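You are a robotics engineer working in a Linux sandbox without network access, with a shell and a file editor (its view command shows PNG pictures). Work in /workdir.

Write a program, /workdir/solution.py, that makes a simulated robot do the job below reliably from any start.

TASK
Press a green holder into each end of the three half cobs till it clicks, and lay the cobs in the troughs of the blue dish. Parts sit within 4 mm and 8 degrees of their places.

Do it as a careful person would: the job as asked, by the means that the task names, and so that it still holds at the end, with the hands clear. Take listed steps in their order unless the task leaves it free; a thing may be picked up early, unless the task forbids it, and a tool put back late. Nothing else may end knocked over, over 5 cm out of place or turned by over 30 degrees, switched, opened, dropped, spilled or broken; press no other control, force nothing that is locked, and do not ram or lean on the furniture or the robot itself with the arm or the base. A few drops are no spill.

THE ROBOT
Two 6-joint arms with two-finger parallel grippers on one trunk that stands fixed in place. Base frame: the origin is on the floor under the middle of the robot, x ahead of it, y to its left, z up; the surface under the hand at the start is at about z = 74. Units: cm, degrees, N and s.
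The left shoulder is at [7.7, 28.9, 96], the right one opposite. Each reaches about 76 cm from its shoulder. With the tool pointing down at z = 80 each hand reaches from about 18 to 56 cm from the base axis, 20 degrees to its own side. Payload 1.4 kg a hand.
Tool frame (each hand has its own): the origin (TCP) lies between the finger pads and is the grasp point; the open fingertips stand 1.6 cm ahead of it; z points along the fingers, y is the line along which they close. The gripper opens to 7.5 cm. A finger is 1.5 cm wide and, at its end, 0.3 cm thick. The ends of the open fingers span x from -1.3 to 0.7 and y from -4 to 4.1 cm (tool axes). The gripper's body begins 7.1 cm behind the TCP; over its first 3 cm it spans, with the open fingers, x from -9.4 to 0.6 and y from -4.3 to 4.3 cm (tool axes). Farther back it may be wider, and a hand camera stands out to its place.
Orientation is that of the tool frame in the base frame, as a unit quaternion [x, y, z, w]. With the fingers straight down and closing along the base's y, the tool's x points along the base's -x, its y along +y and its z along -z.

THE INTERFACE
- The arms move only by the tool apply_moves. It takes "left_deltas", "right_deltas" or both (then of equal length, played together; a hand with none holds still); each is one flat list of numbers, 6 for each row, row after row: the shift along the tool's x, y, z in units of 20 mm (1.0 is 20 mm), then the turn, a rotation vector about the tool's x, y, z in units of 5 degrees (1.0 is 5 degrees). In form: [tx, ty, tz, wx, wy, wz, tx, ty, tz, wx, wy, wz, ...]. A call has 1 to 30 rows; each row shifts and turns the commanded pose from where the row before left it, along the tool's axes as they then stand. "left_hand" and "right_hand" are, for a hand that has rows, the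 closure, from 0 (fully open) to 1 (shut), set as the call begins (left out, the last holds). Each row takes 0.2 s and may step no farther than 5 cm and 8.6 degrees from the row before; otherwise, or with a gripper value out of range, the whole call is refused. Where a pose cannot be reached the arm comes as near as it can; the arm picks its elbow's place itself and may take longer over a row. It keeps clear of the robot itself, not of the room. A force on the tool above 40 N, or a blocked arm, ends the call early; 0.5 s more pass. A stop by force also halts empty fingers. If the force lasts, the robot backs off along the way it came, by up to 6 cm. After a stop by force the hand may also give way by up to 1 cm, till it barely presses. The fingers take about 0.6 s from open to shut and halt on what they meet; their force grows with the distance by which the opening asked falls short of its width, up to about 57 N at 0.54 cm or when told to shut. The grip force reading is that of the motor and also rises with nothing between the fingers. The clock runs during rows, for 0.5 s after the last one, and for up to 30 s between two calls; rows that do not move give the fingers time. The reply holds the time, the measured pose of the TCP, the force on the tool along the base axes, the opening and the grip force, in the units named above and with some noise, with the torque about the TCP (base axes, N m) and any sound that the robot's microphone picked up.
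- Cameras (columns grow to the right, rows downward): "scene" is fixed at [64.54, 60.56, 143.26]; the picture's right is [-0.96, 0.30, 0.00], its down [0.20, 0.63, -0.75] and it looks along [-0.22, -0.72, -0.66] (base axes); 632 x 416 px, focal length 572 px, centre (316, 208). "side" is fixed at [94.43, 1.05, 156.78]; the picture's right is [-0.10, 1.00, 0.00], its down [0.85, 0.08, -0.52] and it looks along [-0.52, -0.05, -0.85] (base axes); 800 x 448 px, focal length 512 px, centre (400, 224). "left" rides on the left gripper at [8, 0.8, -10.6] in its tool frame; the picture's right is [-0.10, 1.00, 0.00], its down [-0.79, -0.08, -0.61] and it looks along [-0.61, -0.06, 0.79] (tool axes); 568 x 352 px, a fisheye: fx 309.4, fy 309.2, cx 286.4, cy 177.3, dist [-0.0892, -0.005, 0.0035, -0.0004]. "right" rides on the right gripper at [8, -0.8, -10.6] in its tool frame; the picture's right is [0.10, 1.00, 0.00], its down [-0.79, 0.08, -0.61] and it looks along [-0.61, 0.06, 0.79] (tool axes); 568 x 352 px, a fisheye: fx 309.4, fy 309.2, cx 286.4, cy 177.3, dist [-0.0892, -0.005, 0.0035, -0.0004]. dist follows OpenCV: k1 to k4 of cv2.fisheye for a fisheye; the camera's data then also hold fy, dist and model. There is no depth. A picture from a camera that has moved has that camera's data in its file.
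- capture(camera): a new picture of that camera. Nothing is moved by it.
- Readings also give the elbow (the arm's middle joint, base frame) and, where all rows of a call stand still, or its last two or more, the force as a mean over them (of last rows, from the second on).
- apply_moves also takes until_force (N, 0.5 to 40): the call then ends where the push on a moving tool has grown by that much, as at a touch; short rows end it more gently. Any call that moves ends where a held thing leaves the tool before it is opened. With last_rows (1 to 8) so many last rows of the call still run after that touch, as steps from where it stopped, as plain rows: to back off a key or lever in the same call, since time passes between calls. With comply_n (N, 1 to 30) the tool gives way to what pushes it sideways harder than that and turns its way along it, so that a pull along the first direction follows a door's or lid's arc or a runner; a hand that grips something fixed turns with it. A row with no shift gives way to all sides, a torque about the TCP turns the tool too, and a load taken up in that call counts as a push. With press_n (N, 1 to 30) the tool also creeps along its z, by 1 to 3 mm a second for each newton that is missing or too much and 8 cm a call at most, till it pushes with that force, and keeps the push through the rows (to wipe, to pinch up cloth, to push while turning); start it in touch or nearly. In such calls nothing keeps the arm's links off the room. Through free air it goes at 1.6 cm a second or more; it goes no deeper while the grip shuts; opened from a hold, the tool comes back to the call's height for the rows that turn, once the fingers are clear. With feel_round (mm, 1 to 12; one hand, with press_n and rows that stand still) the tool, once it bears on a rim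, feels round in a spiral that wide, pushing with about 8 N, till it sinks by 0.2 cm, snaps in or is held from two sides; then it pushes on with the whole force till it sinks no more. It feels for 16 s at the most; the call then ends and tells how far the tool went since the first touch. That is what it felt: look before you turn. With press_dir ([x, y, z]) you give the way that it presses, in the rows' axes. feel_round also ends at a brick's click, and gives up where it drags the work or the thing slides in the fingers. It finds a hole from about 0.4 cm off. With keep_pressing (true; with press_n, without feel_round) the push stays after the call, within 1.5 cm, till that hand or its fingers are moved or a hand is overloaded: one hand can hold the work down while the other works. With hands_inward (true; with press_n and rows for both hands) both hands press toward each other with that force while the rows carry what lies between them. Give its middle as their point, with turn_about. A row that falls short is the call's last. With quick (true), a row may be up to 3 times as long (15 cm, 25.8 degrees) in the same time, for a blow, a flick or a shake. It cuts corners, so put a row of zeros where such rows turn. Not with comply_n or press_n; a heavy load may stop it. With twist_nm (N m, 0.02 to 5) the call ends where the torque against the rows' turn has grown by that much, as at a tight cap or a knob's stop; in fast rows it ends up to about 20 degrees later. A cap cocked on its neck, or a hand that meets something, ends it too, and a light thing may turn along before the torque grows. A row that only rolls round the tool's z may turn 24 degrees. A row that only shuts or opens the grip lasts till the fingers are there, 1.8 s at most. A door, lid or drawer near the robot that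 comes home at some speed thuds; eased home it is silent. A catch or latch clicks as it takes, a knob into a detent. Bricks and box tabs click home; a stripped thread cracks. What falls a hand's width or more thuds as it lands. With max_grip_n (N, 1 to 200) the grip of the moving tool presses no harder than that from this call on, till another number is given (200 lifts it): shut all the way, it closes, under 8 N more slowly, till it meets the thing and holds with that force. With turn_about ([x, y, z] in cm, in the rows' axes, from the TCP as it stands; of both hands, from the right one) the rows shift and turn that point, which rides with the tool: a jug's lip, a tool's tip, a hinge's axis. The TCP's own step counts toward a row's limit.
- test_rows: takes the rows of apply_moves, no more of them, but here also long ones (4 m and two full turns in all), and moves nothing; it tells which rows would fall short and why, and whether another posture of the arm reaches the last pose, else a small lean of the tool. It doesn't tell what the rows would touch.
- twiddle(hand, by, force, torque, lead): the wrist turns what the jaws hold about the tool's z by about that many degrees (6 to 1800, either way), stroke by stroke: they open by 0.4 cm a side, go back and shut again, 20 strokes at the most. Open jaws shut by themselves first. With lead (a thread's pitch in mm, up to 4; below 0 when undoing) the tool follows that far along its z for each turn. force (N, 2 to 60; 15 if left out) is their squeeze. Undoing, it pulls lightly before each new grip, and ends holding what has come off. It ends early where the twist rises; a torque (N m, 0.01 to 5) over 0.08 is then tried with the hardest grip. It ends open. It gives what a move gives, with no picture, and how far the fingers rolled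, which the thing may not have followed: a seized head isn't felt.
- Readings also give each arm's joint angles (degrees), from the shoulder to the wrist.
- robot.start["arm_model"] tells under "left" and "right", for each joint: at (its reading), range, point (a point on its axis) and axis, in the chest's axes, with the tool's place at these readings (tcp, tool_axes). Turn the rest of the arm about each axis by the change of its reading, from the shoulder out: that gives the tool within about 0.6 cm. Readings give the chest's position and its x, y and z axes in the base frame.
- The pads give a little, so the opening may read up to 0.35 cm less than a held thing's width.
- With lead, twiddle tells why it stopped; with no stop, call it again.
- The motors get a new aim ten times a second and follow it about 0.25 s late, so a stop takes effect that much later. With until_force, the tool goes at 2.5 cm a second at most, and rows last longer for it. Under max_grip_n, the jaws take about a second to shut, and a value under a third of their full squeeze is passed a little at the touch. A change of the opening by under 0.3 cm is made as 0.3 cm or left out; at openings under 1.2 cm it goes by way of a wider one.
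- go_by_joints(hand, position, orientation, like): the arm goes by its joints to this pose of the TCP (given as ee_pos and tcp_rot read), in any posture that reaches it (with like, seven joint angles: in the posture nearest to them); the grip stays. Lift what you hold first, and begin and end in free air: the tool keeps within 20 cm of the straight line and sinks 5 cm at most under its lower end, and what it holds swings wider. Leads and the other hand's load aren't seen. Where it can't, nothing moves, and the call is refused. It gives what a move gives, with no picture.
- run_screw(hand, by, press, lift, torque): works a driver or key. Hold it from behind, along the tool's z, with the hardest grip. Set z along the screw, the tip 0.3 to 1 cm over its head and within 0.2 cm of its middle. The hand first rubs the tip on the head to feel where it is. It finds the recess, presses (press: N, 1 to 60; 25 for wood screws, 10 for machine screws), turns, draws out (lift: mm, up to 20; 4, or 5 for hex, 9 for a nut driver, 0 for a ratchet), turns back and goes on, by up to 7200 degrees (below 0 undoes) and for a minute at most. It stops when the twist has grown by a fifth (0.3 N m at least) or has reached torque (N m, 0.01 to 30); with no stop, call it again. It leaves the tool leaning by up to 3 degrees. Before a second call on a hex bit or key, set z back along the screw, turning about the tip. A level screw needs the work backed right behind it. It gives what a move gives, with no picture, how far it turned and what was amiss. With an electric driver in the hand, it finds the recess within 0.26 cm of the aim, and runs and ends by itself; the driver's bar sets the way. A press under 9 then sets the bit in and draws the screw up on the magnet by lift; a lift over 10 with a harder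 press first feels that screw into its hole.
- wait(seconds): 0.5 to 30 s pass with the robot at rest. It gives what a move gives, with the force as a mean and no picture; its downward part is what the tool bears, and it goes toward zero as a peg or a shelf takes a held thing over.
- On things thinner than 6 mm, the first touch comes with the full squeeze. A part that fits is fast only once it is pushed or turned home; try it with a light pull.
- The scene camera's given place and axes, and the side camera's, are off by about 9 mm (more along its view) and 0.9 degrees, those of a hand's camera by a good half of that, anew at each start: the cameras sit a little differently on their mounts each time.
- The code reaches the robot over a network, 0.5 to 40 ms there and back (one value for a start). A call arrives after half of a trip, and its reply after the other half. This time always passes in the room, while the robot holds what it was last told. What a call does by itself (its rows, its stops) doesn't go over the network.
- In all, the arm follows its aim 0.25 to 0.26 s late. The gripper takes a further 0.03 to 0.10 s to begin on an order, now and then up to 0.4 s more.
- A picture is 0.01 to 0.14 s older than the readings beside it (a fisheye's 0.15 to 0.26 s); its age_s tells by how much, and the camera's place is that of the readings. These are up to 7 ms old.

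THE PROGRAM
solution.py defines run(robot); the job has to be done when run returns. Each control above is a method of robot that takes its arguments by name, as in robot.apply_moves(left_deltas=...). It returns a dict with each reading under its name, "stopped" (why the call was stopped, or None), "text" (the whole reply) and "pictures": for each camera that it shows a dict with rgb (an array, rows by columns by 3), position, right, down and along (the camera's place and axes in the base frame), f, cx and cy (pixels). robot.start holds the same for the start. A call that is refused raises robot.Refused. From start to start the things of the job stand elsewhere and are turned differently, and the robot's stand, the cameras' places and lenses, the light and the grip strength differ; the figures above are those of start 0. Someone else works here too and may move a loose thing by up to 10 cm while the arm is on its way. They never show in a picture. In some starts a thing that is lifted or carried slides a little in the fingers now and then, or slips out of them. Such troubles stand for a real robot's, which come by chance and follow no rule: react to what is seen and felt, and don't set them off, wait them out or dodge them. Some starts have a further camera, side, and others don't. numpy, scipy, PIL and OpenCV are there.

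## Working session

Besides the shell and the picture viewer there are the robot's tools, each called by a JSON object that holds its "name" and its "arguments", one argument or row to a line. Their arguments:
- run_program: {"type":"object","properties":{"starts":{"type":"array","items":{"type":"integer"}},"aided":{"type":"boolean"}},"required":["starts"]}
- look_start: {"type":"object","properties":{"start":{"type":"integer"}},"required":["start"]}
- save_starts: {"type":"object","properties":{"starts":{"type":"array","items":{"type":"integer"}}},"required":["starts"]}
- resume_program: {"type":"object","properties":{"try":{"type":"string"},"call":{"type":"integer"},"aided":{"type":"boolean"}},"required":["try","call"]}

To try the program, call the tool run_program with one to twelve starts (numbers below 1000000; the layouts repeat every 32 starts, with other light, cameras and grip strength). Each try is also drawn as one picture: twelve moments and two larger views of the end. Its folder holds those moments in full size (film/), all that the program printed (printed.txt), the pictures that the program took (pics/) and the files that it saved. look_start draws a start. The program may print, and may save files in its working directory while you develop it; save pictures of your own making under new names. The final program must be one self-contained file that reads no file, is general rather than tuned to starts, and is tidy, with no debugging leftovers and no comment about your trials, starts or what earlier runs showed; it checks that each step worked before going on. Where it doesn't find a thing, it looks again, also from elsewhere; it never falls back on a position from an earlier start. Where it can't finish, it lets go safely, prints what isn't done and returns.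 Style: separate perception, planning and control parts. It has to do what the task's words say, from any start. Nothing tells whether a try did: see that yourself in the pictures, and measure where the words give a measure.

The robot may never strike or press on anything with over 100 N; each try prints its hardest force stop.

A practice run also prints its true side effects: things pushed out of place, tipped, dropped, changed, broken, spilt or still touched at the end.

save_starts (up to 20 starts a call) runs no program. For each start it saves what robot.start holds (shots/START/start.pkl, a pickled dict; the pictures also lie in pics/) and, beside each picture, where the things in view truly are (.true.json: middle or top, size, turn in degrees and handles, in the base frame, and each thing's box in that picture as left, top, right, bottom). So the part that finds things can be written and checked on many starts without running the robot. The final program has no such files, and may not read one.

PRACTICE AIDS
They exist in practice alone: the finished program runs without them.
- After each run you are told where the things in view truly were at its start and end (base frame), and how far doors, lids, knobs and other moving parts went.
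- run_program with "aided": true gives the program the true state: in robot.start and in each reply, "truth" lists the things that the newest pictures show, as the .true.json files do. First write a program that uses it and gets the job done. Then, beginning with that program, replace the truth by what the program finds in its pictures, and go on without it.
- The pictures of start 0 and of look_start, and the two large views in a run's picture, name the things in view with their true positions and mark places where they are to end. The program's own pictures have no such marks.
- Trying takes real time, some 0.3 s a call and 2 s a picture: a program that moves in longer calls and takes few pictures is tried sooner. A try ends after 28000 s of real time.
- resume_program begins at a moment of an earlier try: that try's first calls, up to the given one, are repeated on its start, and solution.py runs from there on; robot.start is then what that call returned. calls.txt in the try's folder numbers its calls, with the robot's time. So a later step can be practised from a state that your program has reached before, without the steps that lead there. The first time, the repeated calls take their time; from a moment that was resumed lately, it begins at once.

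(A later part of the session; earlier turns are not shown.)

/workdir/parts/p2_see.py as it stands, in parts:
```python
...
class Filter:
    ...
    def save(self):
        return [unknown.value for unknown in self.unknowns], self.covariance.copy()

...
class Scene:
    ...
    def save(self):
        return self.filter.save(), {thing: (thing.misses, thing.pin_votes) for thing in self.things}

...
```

View /workdir/runs/034_start1050/film.png

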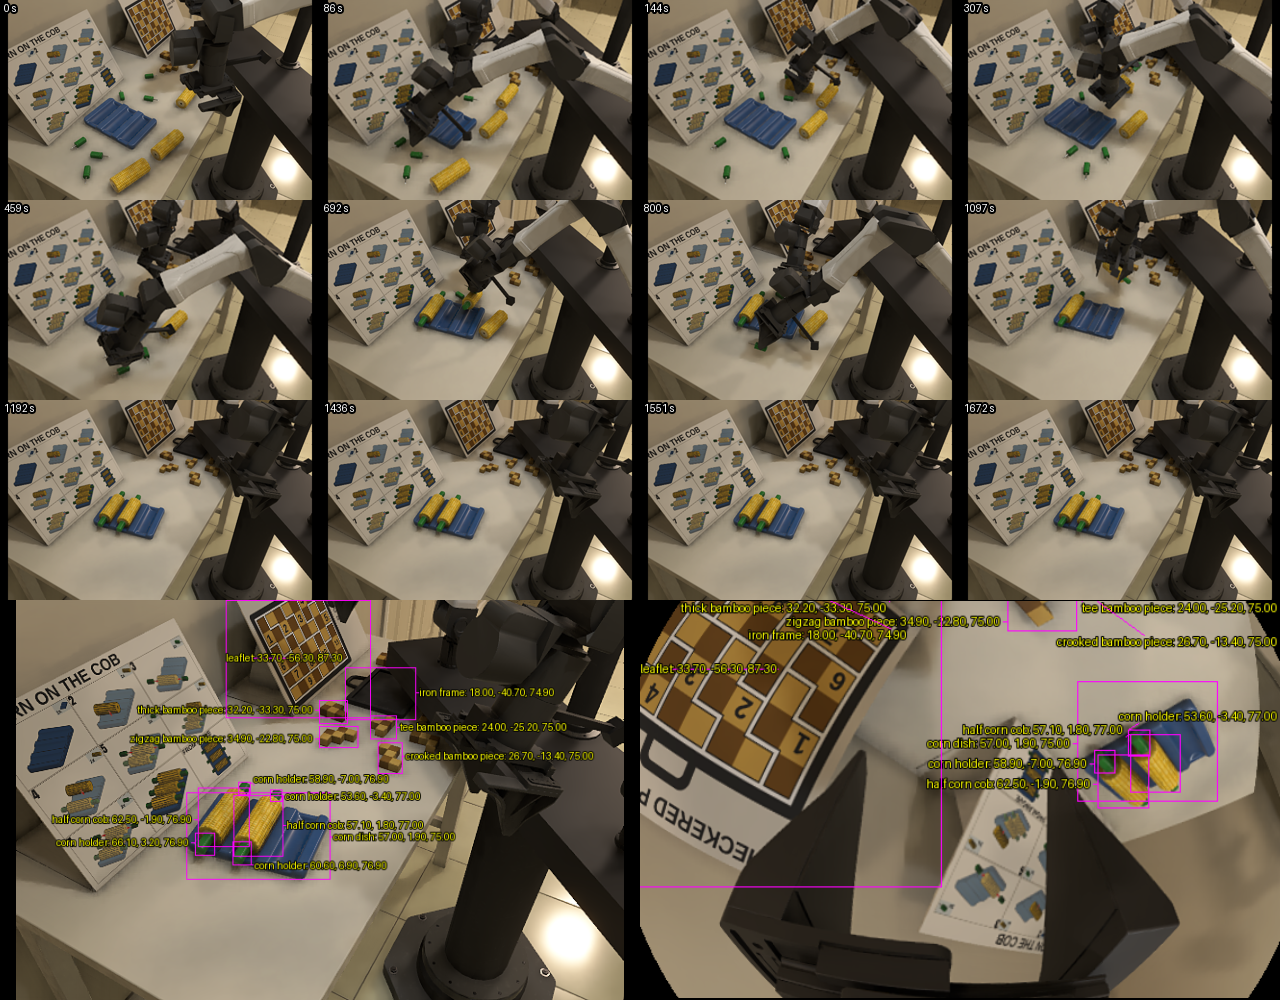

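```bash
cd /workdir && wc -l parts/*.py && sed -n 1,420p parts/p4_act.py
```

```text
   367 parts/p1_model.py
   777 parts/p2_see.py
   525 parts/p3_plan.py
   724 parts/p4_act.py
  2393 total
# ======================================================================================
# Control: moving the arms, and the steps of the job
# ======================================================================================

ROW_UNITS = np.r_[[2.0] * 3, [5 * DEG] * 3]
ROWS_PER_CALL = 30
ROW_TURN = 7.5 * DEG
FREE_PACE, LOADED_PACE, CAREFUL_PACE = 3.2, 2.2, 1.0      # cm for each row
NO_PUSH = np.zeros(3)
RAKE_FORCE = 1.8
SURE_OF_PIN = .5
MOST_TRIM = np.radians([1, 1, 1.3, 3.5, 3.5, 3.5])
CLOSE_GAP = 1.3                         # between pin and cob for the last look
POKES = np.array([(0, 0, 0), (0, 0, 0), (0, 0, .3), (0, 0, -.3), (0, .3, 0), (0, -.3, 0)])


class Driver:
    """Plays joint angles on the robot as rows, and keeps the scene's readings up to date."""

    def __init__(self, robot, scene):
        self.robot, self.scene = robot, scene
        self.aims = {arm: arm.readings for arm in scene.arms}       # what is commanded, as readings
        self.goals = {arm: arm.joints() for arm in scene.arms}      # the true joints that this is meant to give
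        self.trims = {arm: np.zeros(6) for arm in scene.arms}       # what friction asks for on top
        self.adrift = set()                                         # arms whose command is not exactly known

    def capture(self, camera):
        return self.scene.picture(camera, self.robot.capture(camera=camera)['pictures'][camera])

    def give(self, arm, joints, push=NO_PUSH):
        """How far the joints yield to the load that the hand carries and to a push that it gives."""
        frames = arm.frames(joints)
        local, weight = (arm.load.pose.value[:3, 3], arm.load.kind.weight) if arm.load else (TIP, 0)
        return joint_torques(frames, transform(frames[-1], local[None])[..., 0, :], push + weight * UP) / STIFFNESS

    def aim(self, arm, joints, push=NO_PUSH):
        """The readings to command so that the joints truly stand at these angles while the hand pushes."""
        bend = FLEX_SHARE * (self.give(arm, joints, push) - self.give(arm, joints))
        aim = joints - arm.error(joints - arm.zero.value) + self.give(arm, joints, push) + bend + self.trims[arm]
        return np.clip(aim, JOINT_LOW, JOINT_HIGH)

    def rows(self, corners, pace):
        """Aims, one for each row, that lead the arms (arm -> aims) through their corners in step."""
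        ways = {arm: np.r_[[self.aims[arm]], aims] for arm, aims in corners.items()}
        counts = 1
        for arm, way in ways.items():
            tools = link_frames(arm.nominal_root, np.linspace(way[:-1], way[1:], 9))[-1]
            steps = inverse(tools[:-1]) @ tools[1:]
            turns = np.arccos(np.clip((np.trace(steps, axis1=-2, axis2=-1) - 2) / 2, -1, 1))
            need = np.maximum(np.linalg.norm(steps[..., :3, 3], axis=-1) / pace, turns / ROW_TURN).max(0) * 8
            counts = np.maximum(counts, np.ceil(need).astype(int))
        return {arm: np.concatenate([np.linspace(first, last, count + 1)[1:]
                                     for first, last, count in zip(way, way[1:], counts)]) for arm, way in ways.items()}

    def play(self, corners, pace=CAREFUL_PACE, **options):
        """Moves the arms through aims and lets them come to rest; returns what was heard."""
        paths = self.rows({arm: np.r_[aims, [aims[-1]] * 2] for arm, aims in corners.items()}, pace)
        count = len(next(iter(paths.values())))
        paths = {arm: paths.get(arm, np.tile(self.aims[arm], (count, 1))) for arm in self.scene.arms}
        heard = ''
        for first in range(0, count, ROWS_PER_CALL):
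            stretches = {arm: path[first:first + ROWS_PER_CALL] for arm, path in paths.items()}
            for arm, aims in stretches.items():
                tools = link_frames(arm.nominal_root, np.r_[[self.aims[arm]], aims])[-1]
                steps = [to_step(step) / ROW_UNITS for step in inverse(tools[:-1]) @ tools[1:]]
                options[arm.name + '_deltas'] = np.round(steps, 9).ravel().tolist()
            try:
                reply = self.robot.apply_moves(**options)
            except self.robot.Refused as refusal:
                self.goals = {arm: arm.joints() for arm in paths}
                raise Trouble(f'a move was refused: {refusal}') from refusal
            self.aims.update({arm: aims[-1] for arm, aims in stretches.items()})
            self.scene.read(reply)
            heard += ''.join(line for line in reply['text'].split('\n') if line.startswith('heard'))
            short = re.search(r'out of reach.*?row (\d+).*', reply['text'])
            if reply['stopped'] or short:
                for arm, aims in stretches.items():
                    self.take_over(arm, arm.readings if reply['stopped'] else aims[:int(short[1])][-1])
                self.adrift = set(paths)
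                raise Trouble(reply['stopped'] or short[0])
        return heard

    def take_over(self, arm, aim):
        """Goes on from where a call has ended early: after a stop the robot aims at the pose that it has."""
        self.aims[arm], self.goals[arm], self.trims[arm] = aim, arm.joints(), np.zeros(6)

    def anchor(self, arm):
        """Commands the pose that the arm has in free air as a whole, so that rows start from a known one again."""
        self.take_over(arm, self.aim(arm, arm.joints()))
        tool = link_frames(arm.nominal_root, self.aims[arm])[-1]
        try:
            self.scene.read(self.robot.go_by_joints(hand=arm.name, position=tool[:3, 3].tolist(),
                                                    orientation=Rotation.from_matrix(tool[:3, :3]).as_quat().tolist(),
                                                    like=list(self.scene.reply[arm.name + '_joint angles'])))
            self.adrift.remove(arm)
        except self.robot.Refused as refusal:
            print('Trouble:', refusal)

    def follow(self, arm, corners, opening=None):
        """Goes through free air by the corners of a way, pausing at each so as not to cut it."""
        self.trims[arm] = np.zeros(6)
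        if arm in self.adrift:
            self.anchor(arm)
        self.goals[arm] = corners[-1]
        options = {} if opening is None else {arm.name + '_hand': 1 - opening / FULL_OPENING}
        pace = LOADED_PACE if arm.load else FREE_PACE
        self.play({arm: np.repeat(self.aim(arm, np.array(corners)), 2, 0)[:-1]}, pace, **options)
        if np.abs(arm.joints() - corners[-1]).max() > 7 * DEG:
            self.goals[arm] = arm.joints()
            self.adrift.add(arm)
            raise Trouble(f'the {arm.name} arm did not get to where it was sent')

    def line(self, arm, tool, push=NO_PUSH, pace=CAREFUL_PACE):
        """Takes the tool along a straight line."""
        start = arm.tool(self.goals[arm])
        step = to_step(inverse(start) @ tool)
        shares = np.linspace(0, 1, int(np.linalg.norm(step[:3]) / pace) + 2)[1:]
        joints = arm.solve(np.array([start @ from_step(share * step) for share in shares]))
        if arm.slack(joints).min() < -DEG:
            raise Trouble(f'the {arm.name} arm cannot go straight on')
        self.goals[arm] = joints[-1]
        return self.play({arm: self.aim(arm, joints, push)}, 1.3 * pace)

    def settle(self, arm, tolerance):
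        """Trims the aim till the hand, in free air, stands at its goal in spite of the joints' friction."""
        goal = self.goals[arm]
        for leniency in np.linspace(1, 2.5, 8):
            miss = to_step(inverse(arm.tool()) @ arm.tool(goal))
            if np.linalg.norm(miss * (1, 1, 1, 5, 5, 5)) < tolerance * leniency:
                return
            self.trims[arm] = np.clip(self.trims[arm] + .6 * (goal - arm.joints()), -MOST_TRIM, MOST_TRIM)
            self.play({arm: [self.aim(arm, goal)]})
        if np.linalg.norm((arm.tool() - arm.tool(goal))[:3, 3]) > .55:
            self.trims[arm] = np.zeros(6)
            self.adrift.add(arm)
            raise Trouble(f'something is in the way of the {arm.name} hand')

    def grip(self, arm, opening):
        """Sets the fingers; they squeeze the harder the more the opening falls short of what they hold."""
        arm.asked_opening = opening
        self.play({arm: [self.aims[arm]] * 3}, **{arm.name + '_hand': 1 - opening / FULL_OPENING})


class Press:
    """Pushes a holder and a cob together along their axis.

    The joints are soft, so each arm aims beyond its place by what they yield to the force.
    Places of the pin's tip are given from the mouth of the hole, with x pointing into it.
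    """

    def __init__(self, driver, cob_arm, pin_arm, seat):
        self.driver, self.cob_arm, self.pin_arm = driver, cob_arm, pin_arm
        self.mouth = seat @ inverse(SEATED)
        self.axes = (cob_arm.load.place() @ self.mouth)[:3, :3]
        self.holding, self.start = driver.goals[cob_arm], pin_arm.tool(driver.goals[pin_arm])
        self.force, self.clicked = 0.0, False
        self.first = self.aimed = self.tip()

    def tip(self):
        """Where the tip is, allowing for the unread bend of the links."""
        places = []
        for arm, force in ((self.cob_arm, -self.force), (self.pin_arm, self.force)):
            joints = arm.joints()
            bend = self.driver.give(arm, joints, force * self.axes[:, X]) - self.driver.give(arm, joints)
            places.append(arm.tool(joints - FLEX_SHARE * bend) @ arm.load.pose.value)
        return (inverse(places[0] @ self.mouth) @ places[1] @ shift(PIN_TIP))[:3, 3]

    def push(self, force, tip):
        """Aims at a force and a place of the tip; returns where that has got to."""
        driver = self.driver
        count = 3 + int(abs(force - self.force) / 2)
        pushes = np.linspace(self.force, force, count)[1:, None] * self.axes[:, X]
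        moves = (np.linspace(self.aimed, tip, count)[1:] - self.first) @ self.axes.T
        pressing = self.pin_arm.solve(shift(*moves.T) @ self.start)
        self.force, self.aimed, driver.goals[self.pin_arm] = force, np.array(tip), pressing[-1]
        heard = driver.play({self.pin_arm: driver.aim(self.pin_arm, pressing, pushes),
                             self.cob_arm: driver.aim(self.cob_arm, self.holding, -pushes)})
        self.clicked |= 'snap' in heard or 'click' in heard
        return self.tip()

    def taken_over(self):
        """The same press, begun anew from where the arms stand after a trouble."""
        if self.driver.goals[self.cob_arm] is self.holding:
            return self
        press = Press(self.driver, self.cob_arm, self.pin_arm, self.mouth @ SEATED)
        press.clicked = self.clicked
        return press

    def touch(self, offset):
        """Steps the tip onto the cob along the camera's line of sight, on which errors of distance do not matter."""
        camera = self.pin_arm.tool() @ self.driver.scene.cameras[self.pin_arm.name].value
        sight = ((self.pin_arm.load.place() @ shift(PIN_TIP))[:3, 3] - camera[:3, 3]) @ self.axes
        sight /= max(sight[X], np.linalg.norm(sight) * .7)
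        trim = np.zeros(3)
        for depth in np.arange(-.9, 1, .3):
            tip = self.push(0, offset + depth * sight + trim)
            if depth > 0 and tip[X] < depth - .5:
                break
            trim += (offset + tip[X] * sight - tip) * (0, 1, 1)
        return tip

    def advance(self, force, origin):
        """Pushes on along the axis through a point."""
        tip = self.push(force, (np.clip(self.tip()[X] + .15, origin[X], PIN_DEPTH + .5), *origin[1:]))
        if tip[X] > PIN_DEPTH + 1.3 or np.linalg.norm((tip - origin)[1:]) > .9 + force / 40:
            raise Trouble('the holder slid off the cob')
        return tip

    def enter(self, offset, most_force):
        """Feeds the pin in with a light push; False, with the pin drawn back, if it bears on the cob's face instead."""
        touched = self.touch(offset)
        for force in range(2, most_force + 1, 2):
            if self.advance(force, touched)[X] > touched[X] + .6 or self.clicked:
                return True
        self.push(0, touched)
        return self.push(0, touched - (CLOSE_GAP, 0, 0))[X] > touched[X] - .3

    def drive_home(self):
        entered = self.tip()
        while not self.clicked and self.force < PRESS_FORCE + 2:
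            self.advance(self.force + 2, entered)
        self.push(0, self.tip())
        self.push(0, self.tip())

    def withdraw(self):
        """Draws the pin clear, pulling if the hole holds it; False if it sits fast."""
        stuck = self.push(0, self.tip())
        clear = (min(stuck[X], 0) - CLOSE_GAP, *stuck[1:])
        for force in range(0, -13, -2):
            if self.push(force, clear)[X] < clear[X] + .7:
                self.push(0, clear)
                return True
        self.push(0, stuck)
        return False


class Job:
    """Decides from the state of the scene what comes next, does it, and checks it."""

    def __init__(self, robot):
        self.scene = Scene(robot.start)
        self.planner = Planner(self.scene)
        self.driver = Driver(robot, self.scene)
        self.surveys, self.surveyed = 0, False
        self.given_up = 0       # how many things the last hunt left missing
        self.reviews = 0        # of all places, when no next step was left

    # ---- moving about

    def make_way(self, arm, postures):
        """Sends the other arm aside if it is near any of the postures, to where it does not lock this one in."""
        planner, other = self.planner, self.scene.other(arm)
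        needed = [body for joints in postures for body in planner.reach_of(arm, joints)]
        if clearance(balls_of(planner.reach_of(other)), needed) < ARMS_APART:
            way_back = np.linspace(postures[0], rest(arm), 5)[1:3]
            needed += [body for joints in way_back for body in planner.reach_of(arm, joints)]
            for place in planner.waiting_places(other, needed)[:8]:
                way = planner.route(other, place)
                if way is not None:
                    return self.driver.follow(other, way[1:])

    def travel(self, arm, goal, then=(), opening=None):
        """Brings the arm to a posture, with room for those that follow it."""
        self.make_way(arm, [goal, *then])
        way = self.planner.route(arm, goal)
        if way is None:
            self.make_way(arm, [*np.linspace(arm.joints(), goal, 6), *then])
            way = self.planner.route(arm, goal)
        if way is None:
            raise Trouble(f'no free way for the {arm.name} arm')
        self.driver.follow(arm, way[1:], opening)

    def hover(self, arm, tool, opening=None):
        self.travel(arm, arm.solve(shift(z=HOVER) @ tool), [arm.solve(tool)], opening)

    def descend(self, arm, tool):
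        for height, tolerance in ((.8, .1), (0, .12)):
            self.driver.line(arm, shift(z=height) @ tool)
            self.driver.settle(arm, tolerance)

    def feel_for_table(self, arm, tool):
        """Lets the fingertips, which stand just above the table, sink lightly onto it."""
        lower = shift(z=-.8) @ tool
        if arm.slack(arm.solve(lower)) > 0:
            self.driver.line(arm, lower)
        else:
            self.driver.line(arm, tool, push=-UP)

    def rise(self, arm):
        """Lifts the hand straight up, as far as the arm allows."""
        tools = shift(z=np.linspace(0, HOVER, 11)) @ arm.tool(self.driver.goals[arm])
        able = np.cumprod(arm.slack(arm.solve(tools)) > 0).sum()
        if able > 1:
            self.driver.line(arm, tools[able - 1])

    # ---- looking

    def view_of(self, arm, target):
        """A picture, in a list, of a point from a new side; none if the arm finds no such place."""
        posture = self.planner.view(arm, target)
        way = None if posture is None else self.planner.route(arm, posture)
        if way is None:
            return []
        self.driver.follow(arm, way[1:], None if arm.load else FULL_OPENING)
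        return [self.driver.capture(arm.name)]

    def look_closer(self, target):
        """The same by whichever arm is better placed for it, with the scene refined by it."""
        arm = min(self.scene.arms, key=lambda arm: np.linalg.norm(target - arm.root.value[:3, 3]) + 30 * bool(arm.load))
        pictures = self.view_of(arm, target) or self.view_of(self.scene.other(arm), target)
        for picture in pictures:
            self.scene.observe(picture)
        return pictures

    def look_round(self):
        pictures = [self.driver.capture(camera) for camera in self.scene.cameras]
        self.scene.confirm(pictures, [])
        self.scene.find(pictures)

    def to_rest(self, arm):
        self.travel(arm, rest(arm))

    def find_dish(self):
        """Pictures, taken with the arms drawn in, in which the dish has been found."""
        scene, driver = self.scene, self.driver
        pictures = []
        for swing in (0, 25, -25):
            for arm in scene.arms:
                driver.follow(arm, [rest(arm, swing)], FULL_OPENING)
            pictures += [driver.capture(camera) for camera in (scene.cameras if swing else scene.fixed)]
            scene.find(pictures if swing else pictures[:1], [DISH])
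            if scene.dish in scene.things:
                scene.confirm(pictures, [])
                return pictures
        raise Trouble('the dish was not found')

    def survey(self):
        """Learns the arms' true geometry and the places of all things from views round the dish."""
        scene = self.scene
        scene.forget()
        self.surveys += 1
        pictures = self.find_dish()
        scene.map_patch()
        scene.find_leaflet(pictures)
        for arm in scene.arms:
            for target in scene.around_dish():
                for picture in self.view_of(arm, target):
                    if all(earlier.camera != arm.name for earlier in pictures):
                        scene.turn_wrist(arm, picture)
                    scene.observe(picture)
                    pictures.append(picture)
            self.to_rest(arm)
        scene.find(pictures)
        agreed = scene.refit(pictures)
        scene.observe(self.driver.capture(scene.fixed[0]))
        if scene.dish in scene.missing or self.surveys < 3 and (scene.dish.match < .5 or not agreed):
            raise Trouble('the views of the parts do not agree')
        scene.map_patch()
        scene.find_leaflet(pictures)
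        self.surveyed = True

    def hunt(self):
        """Looks for the missing things: from where the cameras are, then where they were last, then all round."""
        scene = self.scene
        self.given_up = len(scene.missing)
        pictures = [self.driver.capture(camera) for camera in scene.cameras]
        targets = [thing.place()[:3, 3] for thing in scene.missing if thing.place()[Z, 3] > TABLE][:2] * 2
        for target in [None, *targets, *scene.around_dish() * 2]:
            if target is not None:
                pictures = pictures[-4:] + self.look_closer(target)
            scene.find(pictures)
            if not scene.missing:
                break
        self.given_up = len(scene.missing)
        scene.confirm(pictures, [])
        scene.map_patch()

    def look_for_pin(self, holder):
        holder.pin_looks += 1
        self.look_closer(holder.place()[:3, 3])

    def check_lying(self, arm, thing, tolerance=1.0):
        """Makes sure from close by that a thing lies where it is thought to."""
        scene = self.scene
        scene.unsettle(thing)
        pictures, matches = [], []
        for camera in [arm.name] + scene.fixed:
            pictures.append(self.driver.capture(camera))
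            scene.observe(pictures[-1])
            matches.append(thing.match)
            if thing is not scene.dish and np.isfinite(thing.match):
                break
        if not (all(not match < .5 for match in matches) if thing is scene.dish else matches[-1] > .7):
            before = thing.place()
            scene.lose(thing)
            scene.find(pictures, [thing.kind])
            if thing in scene.missing or np.linalg.norm((thing.place() - before)[:3, 3]) > tolerance:
                raise Trouble(f'a {thing.kind.name} is not where it was')
            scene.observe(pictures[0])

    def check_held(self, arm, look=False):
        """Makes sure that the hand still holds its load; for a cob, or if asked, also sees how."""
        thing = arm.load
        if not arm.holds():
            raise Trouble(f'the {arm.name} hand does not hold its {thing.kind.name}')
        if look or thing.kind is COB:
            self.scene.observe_load(self.driver.capture(arm.name), thing)

    # ---- taking and leaving things

    def take(self, arm, thing, grip):
        scene, driver = self.scene, self.driver
        thing.failures += 1
        self.hover(arm, upright(thing.place()) @ grip.tool, grip.opening)
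        before = thing.place()
        self.check_lying(arm, thing)
        if before[:3, X] @ thing.place()[:3, X] < 0:
            if thing.kind is HOLDER:
                raise Trouble('the holder lies the other way round')
            scene.turn_round(thing)
```

```bash
cd /workdir && sed -n 420,724p parts/p4_act.py
```

```text
            scene.turn_round(thing)
        tool = upright(thing.place()) @ grip.tool
        if not np.isfinite(self.planner.rate(arm, tool[None], np.array([grip.opening]),
                                             self.planner.obstacles([thing]), leeway=True)[0]):
            raise Trouble(f'no room to grip the {thing.kind.name}')
        self.descend(arm, tool)
        if thing.kind is HOLDER:
            self.feel_for_table(arm, tool)
        driver.grip(arm, grip.shut)
        scene.attach(thing, arm)
        thing.roll = inverse(upright(thing.place())) @ thing.place()
        self.rise(arm)
        self.check_held(arm)
        thing.failures -= 1

    def leave(self, arm, place, tolerance=np.inf):
        """Sets the load down at a place, anew if it lands too far off along its axis, and sees where it lies."""
        scene, driver, thing = self.scene, self.driver, arm.load
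        tool = place @ inverse(thing.pose.value)
        for _ in range(3):
            self.descend(arm, shift(z=.25) @ tool)
            driver.line(arm, tool, push=-.7 * thing.kind.weight * UP)
            miss = (inverse(place) @ thing.place())[X, 3]
            if abs(miss) < tolerance:
                break
            tool = shift(*-.8 * miss * place[:3, X]) @ tool
        scene.detach(arm)
        driver.grip(arm, release_opening(thing))
        self.rise(arm)
        self.check_lying(arm, thing)

    def carry(self, arm, place):
        self.hover(arm, place @ inverse(arm.load.pose.value))
        self.check_held(arm)
        shunned = self.planner.shunned
        self.planner.shunned = shunned + arm.load.bodies(place)
        self.leave(arm, place)
        self.planner.shunned = shunned

    def set_aside(self, arm):
        """Puts the load down on a free spot of the table."""
        place = self.planner.resting_place(arm)
        if place is None:
            raise Trouble(f'no room to put the {arm.load.kind.name} down')
        self.carry(arm, place)

    def rake(self, holder, arms):
        """Draws a holder that no grip reaches nearer, with the back of a finger; False if no arm can."""
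        scene, driver = self.scene, self.driver
        rake = self.planner.rake(holder, arms)
        if rake is None:
            return False
        holder.failures += 1
        arm, pull, before = rake.arm, shift(*rake.pull), holder.place()
        driver.grip(arm, 3)
        self.travel(arm, arm.solve(shift(z=RAKE_HOVER) @ rake.tool), arm.solve(np.array([rake.tool, pull @ rake.tool])))
        self.check_lying(arm, holder)
        tool = shift(*(holder.place() - before)[:3, 3]) @ rake.tool
        driver.grip(arm, 0)
        driver.line(arm, shift(z=.5) @ tool)
        driver.settle(arm, .15)
        for place, force in ((tool, RAKE_FORCE), (pull @ tool, RAKE_FORCE), (pull @ tool, 0)):
            driver.line(arm, place, push=-force * UP)
        scene.put(holder, shift(*.9 * rake.pull) @ holder.place())
        self.rise(arm)
        driver.grip(arm, 3)
        self.check_lying(arm, holder, np.inf)
        if np.linalg.norm((holder.place() - before)[:3, 3]) > 2:
            holder.failures -= 1
        return True

    def relay(self, thing, taker, grips, givers):
        """Moves a thing so that the taker can grip it, or nearer to that; False if no arm can."""
        move = self.planner.relay(thing, taker, grips, givers)
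        if move:
            giver, grip, spot = move
            self.take(giver, thing, grip)
            self.carry(giver, spot @ thing.roll)
        return bool(move)

    def fetch_holder(self, taker, givers):
        """Brings one more holder to where the taker can grip it for pressing; False if none can be."""
        ready = [holder for holder, _ in self.planner.ready_holders(taker)]
        others = sorted((holder for holder in self.scene.loose(HOLDER) if holder not in ready), key=lambda holder:
                        np.linalg.norm(holder.place()[:3, 3] - taker.root.value[:3, 3]) + 20 * holder.failures)
        return (any(self.relay(holder, taker, PRESS_GRIPS, givers) for holder in others)
                or any(self.rake(holder, givers) for holder in others if holder.failures < 8))

    # ---- pressing a holder in

    def line_up(self, cob_arm, pin_arm, seat):
        """Looks at cob and holder, and brings the pin onto the cob's axis, close before the hole."""
        for arm in (cob_arm, pin_arm):
            self.check_held(arm, look=True)
        target = cob_arm.load.place() @ seat @ shift(-PIN_DEPTH - CLOSE_GAP)
        self.driver.line(pin_arm, target @ inverse(pin_arm.load.pose.value))

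    def insert(self, cob_arm, pin_arm, seat):
        """Finds the hole and presses the holder home; if that fails, the pin is drawn clear again."""
        self.line_up(cob_arm, pin_arm, seat)
        for offset in POKES:
            self.line_up(cob_arm, pin_arm, seat)
            if cob_arm.holds_by_tips():
                break
            press = Press(self.driver, cob_arm, pin_arm, seat)
            try:
                if not press.enter(offset, 12 if pin_arm.load.failures > 1 else 8):
                    continue
                press.drive_home()
            except Trouble as trouble:
                print('Trouble:', trouble)
                if not (cob_arm.holds() and pin_arm.holds()):
                    return False
                press = press.taken_over()
            return press.clicked or not press.withdraw()
        return False

    def press(self, cob_arm, pin_arm):
        scene, driver = self.scene, self.driver
        cob, holder = cob_arm.load, pin_arm.load
        holder.failures += 1
        for thing in (cob, holder):
            thing.presses += 1
        ends = [end for end in (-1, 1) if end not in cob.holders]
        found = self.planner.meeting(cob_arm, pin_arm, ends) or self.planner.meeting(cob_arm, pin_arm, ends, ANY_ROLL)
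        if found is None:
            raise Trouble('the hands cannot meet with these grips')
        end, meeting = found
        apart = lambda: cob.place() @ meeting.seat @ shift(-STANDOFF) @ inverse(holder.pose.value)
        self.travel(cob_arm, cob_arm.solve(meeting.cob @ inverse(cob.pose.value)))
        way = self.planner.route(pin_arm, pin_arm.solve(apart()))
        if way is None:
            raise Trouble('no free way to the cob')
        driver.follow(pin_arm, way[1:])
        seated = self.insert(cob_arm, pin_arm, meeting.seat)
        if seated:
            scene.join(cob, end, meeting.seat, pin_arm)
            driver.grip(pin_arm, 3.2)
        driver.line(pin_arm, apart())
        if not seated:
            raise Trouble('the holder did not click in')

    # ---- the whole job

    def lay(self, arm):
        scene, cob = self.scene, arm.load
        place = self.planner.laying_place(arm)
        if place is None:
            cob.failures += 1
            return self.set_aside(arm)
        local = inverse(scene.dish.place()) @ place
        self.hover(arm, place @ inverse(cob.pose.value))
        self.check_held(arm)
        self.check_lying(arm, scene.dish)
        cob.allowance = max(cob.allowance + .05, .45)   # from here it is seen only roughly
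        self.leave(arm, scene.dish.place() @ local, .13)

    def go_on(self, cob_arm):
        """The next step with the cob that an arm holds; after a slide or a failed press, things are gripped anew."""
        pin_arm = self.scene.other(cob_arm)
        if len(cob_arm.load.holders) == 2:
            self.lay(cob_arm)
        elif cob_arm.holds_by_tips():
            self.set_aside(cob_arm)
        elif pin_arm.load and pin_arm.load.presses:
            self.set_aside(pin_arm)
        elif pin_arm.load:
            self.press(cob_arm, pin_arm)
        elif cob_arm.load.presses >= 2:
            cob_arm.load.failures += 1
            self.set_aside(cob_arm)
        elif ready := self.planner.ready_holders(pin_arm):
            self.take(pin_arm, *ready[0])
        elif not self.fetch_holder(pin_arm, [pin_arm]):
            self.set_aside(cob_arm)

    def gather(self):
        """The next step toward having all holders within reach of a grip; False if there is none."""
        scene, planner = self.scene, self.planner
        far = [holder for holder in planner.beyond_grip() if holder.failures < 8]
        free = [arm for arm in scene.arms if not arm.load]
        blockers = planner.blockers(far)
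        for thing in blockers:
            takers = [(arm, grips) for arm, cob, grips in planner.jobs() if cob is thing][:2]
            takers += [(arm, PRESS_GRIPS if thing.kind is HOLDER else COB_GRIPS) for arm in scene.arms]
            if thing.failures < 4 and any(self.relay(thing, arm, grips, free) for arm, grips in takers):
                return True
        return any(self.bring_in(holder, free) for holder in far)

    def bring_in(self, holder, arms):
        """Moves a holder from a poor place: by a grip if that is easy or nothing else will do, or else by raking."""
        lift = lambda: any(self.relay(holder, taker, PRESS_GRIPS, arms) for taker in self.scene.arms)
        return self.planner.ease_of_grip(holder) > 0 and lift() or self.rake(holder, arms) or lift()

    def begin(self):
        """The next step toward holding a cob, with holders ready for it; False if there is none."""
        for arm, cob, grips in self.planner.jobs():
            other = self.scene.other(arm)
            free = [hand for hand in self.scene.arms if not hand.load]
            pairs = self.planner.ready_holders(other)
            ready = len(pairs) + bool(other.load)
            cramping = [pair for pair in pairs if not pair[0].failures and self.planner.cramps(other, pair[0].place())]
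            direct = self.planner.grips(arm, cob, grips)
            if arm.load:
                self.set_aside(arm)
            elif ready + len(cob.holders) < 2 and self.fetch_holder(other, free):
                pass
            elif not ready and len(cob.holders) < 2:
                continue
            elif direct and cramping and not other.load and len(cob.holders) < 2:
                self.take(other, *cramping[0])
            elif direct:
                self.take(arm, cob, direct[min(cob.failures, len(direct) - 1)])
            elif not self.relay(cob, arm, grips, free):
                continue
            return True
        return False

    def step(self):
        """Does the next thing; False when nothing is left to do."""
        scene = self.scene
        self.given_up = min(self.given_up, len(scene.missing))
        for thing in [thing for thing in scene.things if thing.arm is None and thing.misses >= 2]:
            scene.lose(thing)
        cob_arms = [arm for arm in scene.arms if arm.load and arm.load.kind is COB]
        unsure = [holder for holder in scene.loose(HOLDER) if holder.pin_votes < SURE_OF_PIN and holder.pin_looks < 4]
        if not self.surveyed:
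            self.survey()
        elif len(scene.missing) > self.given_up:
            self.hunt()
        elif unsure:
            self.look_for_pin(unsure[0])
        elif cob_arms:
            self.go_on(cob_arms[0])
        elif not (self.gather() or self.begin()):
            return self.review()
        return True

    def clear_hands(self):
        for arm in self.scene.arms:
            if arm.load:
                self.set_aside(arm)
            self.to_rest(arm)

    def review(self):
        """Frees the hands and takes a fresh look; True if there is something to look for or to put right."""
        scene = self.scene
        self.clear_hands()
        scene.reconsider(.25 + .035 * self.reviews)
        self.look_closer(scene.dish.place()[:3, 3])
        self.clear_hands()
        self.look_round()
        doubtful = [thing for thing in scene.loose(HOLDER) + scene.loose(COB)
                    if thing.misses >= 2 or thing.kind is HOLDER or not scene.is_done(thing)]
        if self.reviews >= 4 or not (doubtful or scene.lacks(COB)):
            return False
        self.reviews, self.given_up = self.reviews + 1, 0
        for thing in doubtful:
            scene.lose(thing)
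        return True

    def recover(self):
        """Notes what the hands have lost, gets them clear of the table, and looks whether things have moved."""
        scene = self.scene
        for arm in scene.arms:
            if arm.load and not arm.holds():
                opening = release_opening(arm.load)
                scene.lose(arm.load)
                self.driver.grip(arm, max(opening, arm.opening))
            if arm.tool()[Z, 3] < TABLE + HOVER:
                self.rise(arm)
        self.look_round()

    def persist(self, step, most_steps):
        """Repeats a step, and recovers from troubles, till it returns False; True if it came to that."""
        in_a_row = 0
        for _ in range(most_steps):
            try:
                if in_a_row:
                    self.recover()
                if not step():
                    return True
                in_a_row = 0
            except Trouble as trouble:
                print('Trouble:', trouble)
                in_a_row += 1
                if in_a_row > 8:
                    break
        return False

    def report(self):
        scene = self.scene
        faults = [f'a cob has {len(cob.holders)} of its 2 holders and lies {scene.misfit(cob)[0]:.1f} cm off a trough'
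                  for cob in scene.things if cob.kind is COB and not scene.is_done(cob)]
        faults += [f'a {thing.kind.name} was not found' for thing in scene.missing]
        print('Not done: ' + '; '.join(faults) if faults else 'Done.')

    def run(self):
        if not self.persist(self.step, 90) and self.surveyed:
            self.persist(self.clear_hands, 5)
        self.report()


def run(robot):
    Job(robot).run()
```

```bash
cd /workdir && ls runs/034_start1050/pics | grep -v json | tr '\n' ' ' | fold -w 200; cat runs/034_start1050/pics/$(ls runs/034_start1050/pics | grep json | head -3 | tail -1); ls tools
```

```text
000_left.png 000_right.png 000_scene.png 000_side.png 003_scene.png 004_side.png 006_left.png 009_left.png 011_left.png 013_left.png 016_left.png 018_left.png 021_left.png 025_right.png 028_right.png 
030_right.png 033_right.png 035_right.png 038_right.png 040_right.png 043_scene.png 045_right.png 048_right.png 050_right.png 053_left.png 073_left.png 076_left.png 084_left.png 088_left.png 097_left.
png 101_left.png 111_left.png 116_left.png 126_left.png 128_right.png 146_right.png 149_right.png 164_right.png 169_left.png 178_left.png 182_right.png 194_left.png 195_right.png 197_left.png 198_righ
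t.png 223_right.png 234_left.png 235_right.png 237_left.png 238_right.png 263_left.png 264_left.png 265_scene.png 266_side.png 280_left.png 283_left.png 298_left.png 301_right.png 307_right.png 309_le
ft.png 321_right.png 322_left.png 324_right.png 325_left.png 346_left.png 358_right.png 359_left.png 361_right.png 362_left.png 384_right.png 392_right.png 394_right.png 401_right.png 403_right.png 40
4_right.png 405_scene.png 406_side.png 413_right.png 415_right.png 434_right.png 436_left.png 437_scene.png 457_left.png 458_right.png 459_scene.png 460_side.png 461_left.png 462_right.png 463_scene.p
ng 464_side.png 466_right.png 468_right.png 470_right.png 472_right.png 475_right.png 477_right.png 479_right.png 481_right.png 483_right.png 486_right.png 488_right.png 492_right.png 493_left.png 494
_right.png 495_scene.png 496_side.png 497_left.png 498_right.png 499_scene.png 500_side.png 502_right.png 504_right.png 506_right.png 508_right.png 510_right.png 513_right.png 515_right.png 517_right.
png 519_right.png 521_right.png 523_right.png 525_right.png 528_right.png 530_right.png 532_right.png 534_right.png 537_right.png 544_right.png 548_right.png 549_left.png 551_right.png 552_left.png 57
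4_left.png 587_right.png 588_left.png 590_right.png 591_left.png 612_left.png 613_right.png 614_scene.png 615_side.png 617_left.png 619_left.png 621_left.png 623_left.png 625_left.png 627_left.png 629
_left.png 631_left.png 634_left.png 636_left.png 638_left.png 640_left.png 642_left.png 644_left.png 646_left.png 648_left.png 650_left.png 652_left.png 656_right.png 657_right.png 658_scene.png 659_s
ide.png 667_right.png 671_left.png 674_left.png 675_right.png 676_scene.png 677_side.png 678_left.png 679_right.png 680_scene.png 681_side.png 683_right.png 685_right.png 687_left.png 689_left.png 691
_left.png 693_left.png 695_right.png 697_right.png 699_left.png 701_left.png 703_left.png 706_left.png 708_left.png 710_right.png 712_right.png 714_left.png 718_left.png 721_left.png 722_right.png 723
_scene.png 724_side.png 725_left.png 726_right.png 727_scene.png 728_side.png 730_right.png 732_right.png 734_left.png 736_left.png 738_left.png 740_left.png 742_right.png 744_right.png 746_left.png 7
48_left.png 750_left.png 753_left.png 755_left.png 757_right.png 759_right.png 761_left.png 765_left.png 768_left.png 769_right.png 770_scene.png 771_side.png 772_left.png 773_right.png 774_scene.png 
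775_side.png 777_right.png 779_right.png 781_left.png 783_left.png 785_left.png 787_left.png 789_right.png 791_right.png 793_left.png 795_left.png 797_left.png 799_left.png 801_left.png 804_right.png 
806_left.png 808_left.png 812_left.png 815_left.png 816_right.png 817_scene.png 818_side.png 819_left.png 820_right.png 821_scene.png 822_side.png 824_right.png 826_right.png 828_left.png 830_left.png
 832_left.png 834_left.png 836_right.png 838_right.png 840_left.png 842_left.png 844_left.png 846_left.png 848_left.png 851_right.png 853_right.png 855_left.png 859_left.png 862_left.png 863_right.png
 864_scene.png 865_side.png {"position": [67.42, 70.94, 142.11], "right": [-0.9577, 0.2878, 0.0], "down": [0.1909, 0.6351, -0.7485], "along": [-0.2154, -0.7168, -0.6632], "f": 571.5, "cx": 316.0, "cy": 208.0, "age_s": 0.125}ana1.py
ana2.py
ana3.py
ana4.py
ana5.py
build.sh
calib.py
calstats.py
cmdoff.py
devcheck.py
drops.py
ed.py
edge.py
ends.py
farmap.py
fing.py
lays.py
laysteps.py
lib.py
measure.py
mock.py
mock0.py
montage.py
nudge.py
nudgesum.py
ov.py
quick.py
reach.py
rect.py
replay.py
shadow.py
slides.py
survey_extract.py
t.py
t_survey.py
tape.py
track.py
truth.py
```

```bash
cd /workdir && cat tools/montage.py; cat src/dev.py; sed -n '340,470p' runs/034_start1050/calls.txt | awk '{printf "%s:%s:%s  ", $1,$2,substr($4,1,3)}' | fold -w 200; python3 - <<'P'
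from PIL import Image, ImageDraw
import sys
names='322_left 346_left 361_right 362_left 384_right 392_right 394_right 401_right 403_right 404_right 405_scene 406_side 413_right 415_right 434_right 436_left 437_scene 457_left 458_right 459_scene'.split()
W,H=426,264
im=Image.new('RGB',(W*4,H*5))
for i,n in enumerate(names):
    p=Image.open(f'runs/034_start1050/pics/{n}.png').convert('RGB').resize((W,H));ImageDraw.Draw(p).text((4,4),n,fill=(255,0,255));im.paste(p,(i%4*W,i//4*H))
im.save('/tmp/m1.png')
P
```

```text
import sys,cv2,numpy as np
def montage(files,out,cols,scale=1.0,labels=None):
    ims=[]
    for i,f in enumerate(files):
        im=cv2.imread(f) if isinstance(f,str) else f.copy()
        if im is None: im=np.zeros((100,100,3),np.uint8)
        if scale!=1: im=cv2.resize(im,None,fx=scale,fy=scale,interpolation=cv2.INTER_AREA if scale<1 else cv2.INTER_CUBIC)
        lab=labels[i] if labels else (f.replace('pics/','')[-28:] if isinstance(f,str) else '')
        cv2.putText(im,str(lab),(3,14),0,0.45,(0,0,0),3);cv2.putText(im,str(lab),(3,14),0,0.45,(255,255,255),1)
        ims.append(im)
    h=max(i.shape[0] for i in ims);w=max(i.shape[1] for i in ims)
    rows=(len(ims)+cols-1)//cols
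    M=np.zeros((rows*h,cols*w,3),np.uint8)
    for i,im in enumerate(ims):
        r,c=divmod(i,cols);M[r*h:r*h+im.shape[0],c*w:c*w+im.shape[1]]=im
    cv2.imwrite(out,M)
if __name__=='__main__':
    montage(sys.argv[4:],sys.argv[1],int(sys.argv[2]),float(sys.argv[3]))

import pickle as _pk, traceback as _tb
np.set_printoptions(precision=2, suppress=True, linewidth=220)
_KIND = {'corn dish': DISH, 'half corn cob': COB, 'corn holder': HOLDER}


class _Rec:
    def __init__(s, robot):
        s.r = robot; s.start = dict(robot.start); s.Refused = robot.Refused; s.log = []; s.last = robot.start
        if NO_SIDE: s.start['pictures'] = {c: p for c, p in s.start['pictures'].items() if c != 'side'}
        s.log.append(('start', {}, s.strip(s.start)))
    def strip(s, d):
        o = dict(d); o['pictures'] = {c: dict(p, rgb=cv2.imencode('.png', p['rgb'])[1]) for c, p in d.get('pictures', {}).items()}
        return o
    def __getattr__(s, n):
        def f(**k):
            d = getattr(s.r, n)(**k); s.last = dict(s.last, **d); s.log.append((n, k, s.strip(d)))
            for l in d.get('text', '').split('\n'):
                if l.startswith('heard') or l.startswith('stopped') or 'short' in l or 'reach' in l: print('   !', len(s.log) - 1, l[:200])
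            return d
        return f


def _truth(rec, thing):
    T = [t for t in rec.last.get('truth', []) if _KIND.get(t['name']) is thing.kind]
    if not T: return ''
    c = (thing.place() @ shift(1.1 * (thing.kind is HOLDER)))[:3, 3]
    t = min(T, key=lambda t: np.linalg.norm(t['centre'] - c))
    return f" true-est {t['centre'] - c}"


def _instrument(job, rec, after=None):
    sc = job.scene
    def nm(a):
        if isinstance(a, Arm): return a.name[0].upper()
        if isinstance(a, Thing): return a.kind.name[0] + str(a.pose.slot.start // 6) + str(a.place()[:2, 3].round(0))
        if isinstance(a, Grip): return 'slant%.0f/open%.1f/sc%.1f' % (a.slant, a.opening, a.score)
        return ''
    def wrap(o, name, post=None, pre=True):
        f = getattr(o, name)
        def g(*a, **k):
            if pre: print('%d t%.0f' % (len(rec.log), rec.last['time']), name, *filter(None, map(nm, a)), flush=True)
            try: return f(*a, **k)
            finally:
                if post: post(*a)
        setattr(o, name, g)
    for n in ('take', 'press', 'lay', 'rake', 'set_aside', 'carry', 'recover', 'review'): wrap(job, n)
    show = lambda *a: print('   things', ' '.join('%s%s' % (nm(t), 'v%.1f' % t.pin_votes if t.kind is HOLDER else '') for t in sc.things), 'missing', [t.kind.name for t in sc.missing])
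    at = sc.attach
    def attach(t, a): at(t, a); print('   attach', t.pose.value[[0, 2], 3], 't%.1f' % np.degrees(np.arcsin(t.pose.value[2, 0])), 'w%.2f' % a.opening, 'lean%.0f' % np.degrees(np.arcsin(a.tool()[2, 1])), 'tip%.2f' % (balls_of(a.bodies()) @ (0, 0, 1, -1) - TABLE).min())
    sc.attach = attach
    wrap(job, 'review', lambda: print('   fits', *['%.2f' % sc.misfit(c)[0] for c in sc.loose(COB)]), False)
    wrap(job, 'survey', show); wrap(job, 'hunt', show)
    wrap(job, 'check_lying', lambda a, t, *_: print('   lying', len(rec.log) - 1, t.kind.name, 'm%.2f' % t.match, 'v%.2f' % t.pin_votes if t.kind is HOLDER else '', _truth(rec, t), 'misfit %.2f %.1f' % tuple(sc.misfit(t) / np.array([1, DEG])) if len(t.holders) == 2 else ''), False)
    wrap(job, 'check_held', lambda a: a.load and (a.load.kind is COB or sc.other(a).load) and print('   held', len(rec.log) - 1, a.load.kind.name, 'm%.2f' % a.load.match, 'w%.2f' % a.opening, a.load.pose.value[[0, 2], 3], 't%.1f' % np.degrees(np.arcsin(a.load.pose.value[2, 0])), _truth(rec, a.load), 'hole', *job.hole, *(['other m%.2f' % sc.other(a).load.match] if sc.other(a).load else [])), False)
    push = Press.push
    def p(self, f, d):
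        r = push(self, f, d); TR.append('%.0f:%.2f' % (f, r[0]) + ('(%.1f,%.1f)' % tuple(r[1:]) if np.hypot(*r[1:]) > .15 or f == 0 else '')); return r
    Press.push = p; TR = []
    def flush(*a):
        if TR: print('   push', *TR); TR.clear()
    lu = job.line_up
    job.line_up = lambda *a: (flush(), lu(*a))
    wrap(job, 'insert', flush, False)
    st = job.driver.settle
    def settle(a, tol):
        n = len(rec.log)
        try: st(a, tol)
        finally:
            if len(rec.log) - n > 5: print('   settle', n, len(rec.log) - n, (a.tool() - a.tool(job.driver.goals[a]))[:3, 3], np.degrees(job.driver.trims[a]).round(1))
    job.driver.settle = settle; job.hole = []
    fh = sc.find_holes
    def holes(pic):
        r = fh(pic); job.hole = [(px - pic.pixels((c.place() @ mouth(e))[None, :3, 3])[0]).round(1) for c, e, px in r] if getattr(job, 'hp', None) is not pic else job.hole; job.hp = pic; return r
    sc.find_holes = holes


def run(robot):
    _watchdog(2400)
    rec = _Rec(robot); job = Job(rec); _instrument(job, rec); t0 = _time.process_time()
    import contextlib
    with open('log.txt', 'w', buffering=1) as f, contextlib.redirect_stdout(f):
        try: job.run()
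        except Exception: print('CRASH', _tb.format_exc())
    L = open('log.txt').read().split('\n')
    print('cpu %.0f' % (_time.process_time() - t0), 'snaps', sum('heard: snap' in l for l in L), [l[:70] for l in L if l[:5] in ('Troub', 'Done.', 'Not d', 'CRASH')][:8])
    _pk.dump(rec.log, open('rec.pkl', 'wb'))
340:580.9:app  341:583.9:app  342:588.8:app  343:588.9:cap  344:590.8:app  345:591.9:app  346:593.0:app  347:594.2:app  348:595.7:app  349:597.6:app  350:597.7:cap  351:599.7:app  352:599.8:cap  353:6
01.8:app  354:602.9:app  355:604.1:app  356:605.2:app  357:607.0:app  358:609.1:app  359:609.1:cap  360:614.5:app  361:614.5:cap  362:614.7:cap  363:614.9:cap  364:615.0:cap  365:618.7:app  366:619.8:
app  367:621.0:app  368:622.3:app  369:624.0:app  370:626.0:app  371:626.0:cap  372:629.4:app  373:629.5:cap  374:631.5:app  375:632.7:app  376:633.8:app  377:634.9:app  378:636.1:app  379:637.2:app  
380:639.1:app  381:641.3:app  382:643.2:app  383:645.0:app  384:646.1:app  385:647.2:app  386:648.4:app  387:649.5:app  388:650.7:app  389:652.2:app  390:654.4:app  391:654.4:cap  392:660.5:app  393:6
60.5:cap  394:660.6:cap  395:662.6:app  396:663.8:app  397:664.9:app  398:666.1:app  399:667.2:app  400:668.3:app  401:670.1:app  402:672.2:app  403:675.0:app  404:679.8:app  405:681.5:app  406:683.1:
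app  407:684.4:app  408:685.6:app  409:686.7:app  410:687.8:app  411:689.0:app  412:690.1:app  413:691.2:app  414:691.3:cap  415:691.3:cap  416:691.3:cap  417:691.4:cap  418:692.2:cap  419:692.2:cap  
420:692.3:cap  421:692.3:cap  422:698.1:app  423:698.1:cap  424:706.3:app  425:706.3:cap  426:716.7:app  427:716.7:cap  428:725.3:app  429:725.3:cap  430:731.4:app  431:731.4:cap  432:738.3:app  433:7
38.3:cap  434:748.1:app  435:748.1:cap  436:760.0:app  437:760.0:cap  438:769.5:app  439:769.5:cap  440:778.6:app  441:778.6:cap  442:786.3:app  443:786.3:cap  444:790.0:go_  445:793.9:app  446:796.1:
app  447:796.1:cap  448:797.4:cap  449:797.4:cap  450:797.4:cap  451:797.5:cap  452:800.4:cap  453:800.4:cap  454:800.5:cap  455:800.5:cap  456:806.2:app  457:806.2:cap  458:812.2:app  459:812.2:cap  
460:821.5:app  461:821.5:cap  462:830.0:app  463:830.0:cap  464:838.3:app  465:838.3:cap  466:842.9:app  467:842.9:cap  468:849.1:app  469:849.1:cap  470:855.6:app  
```

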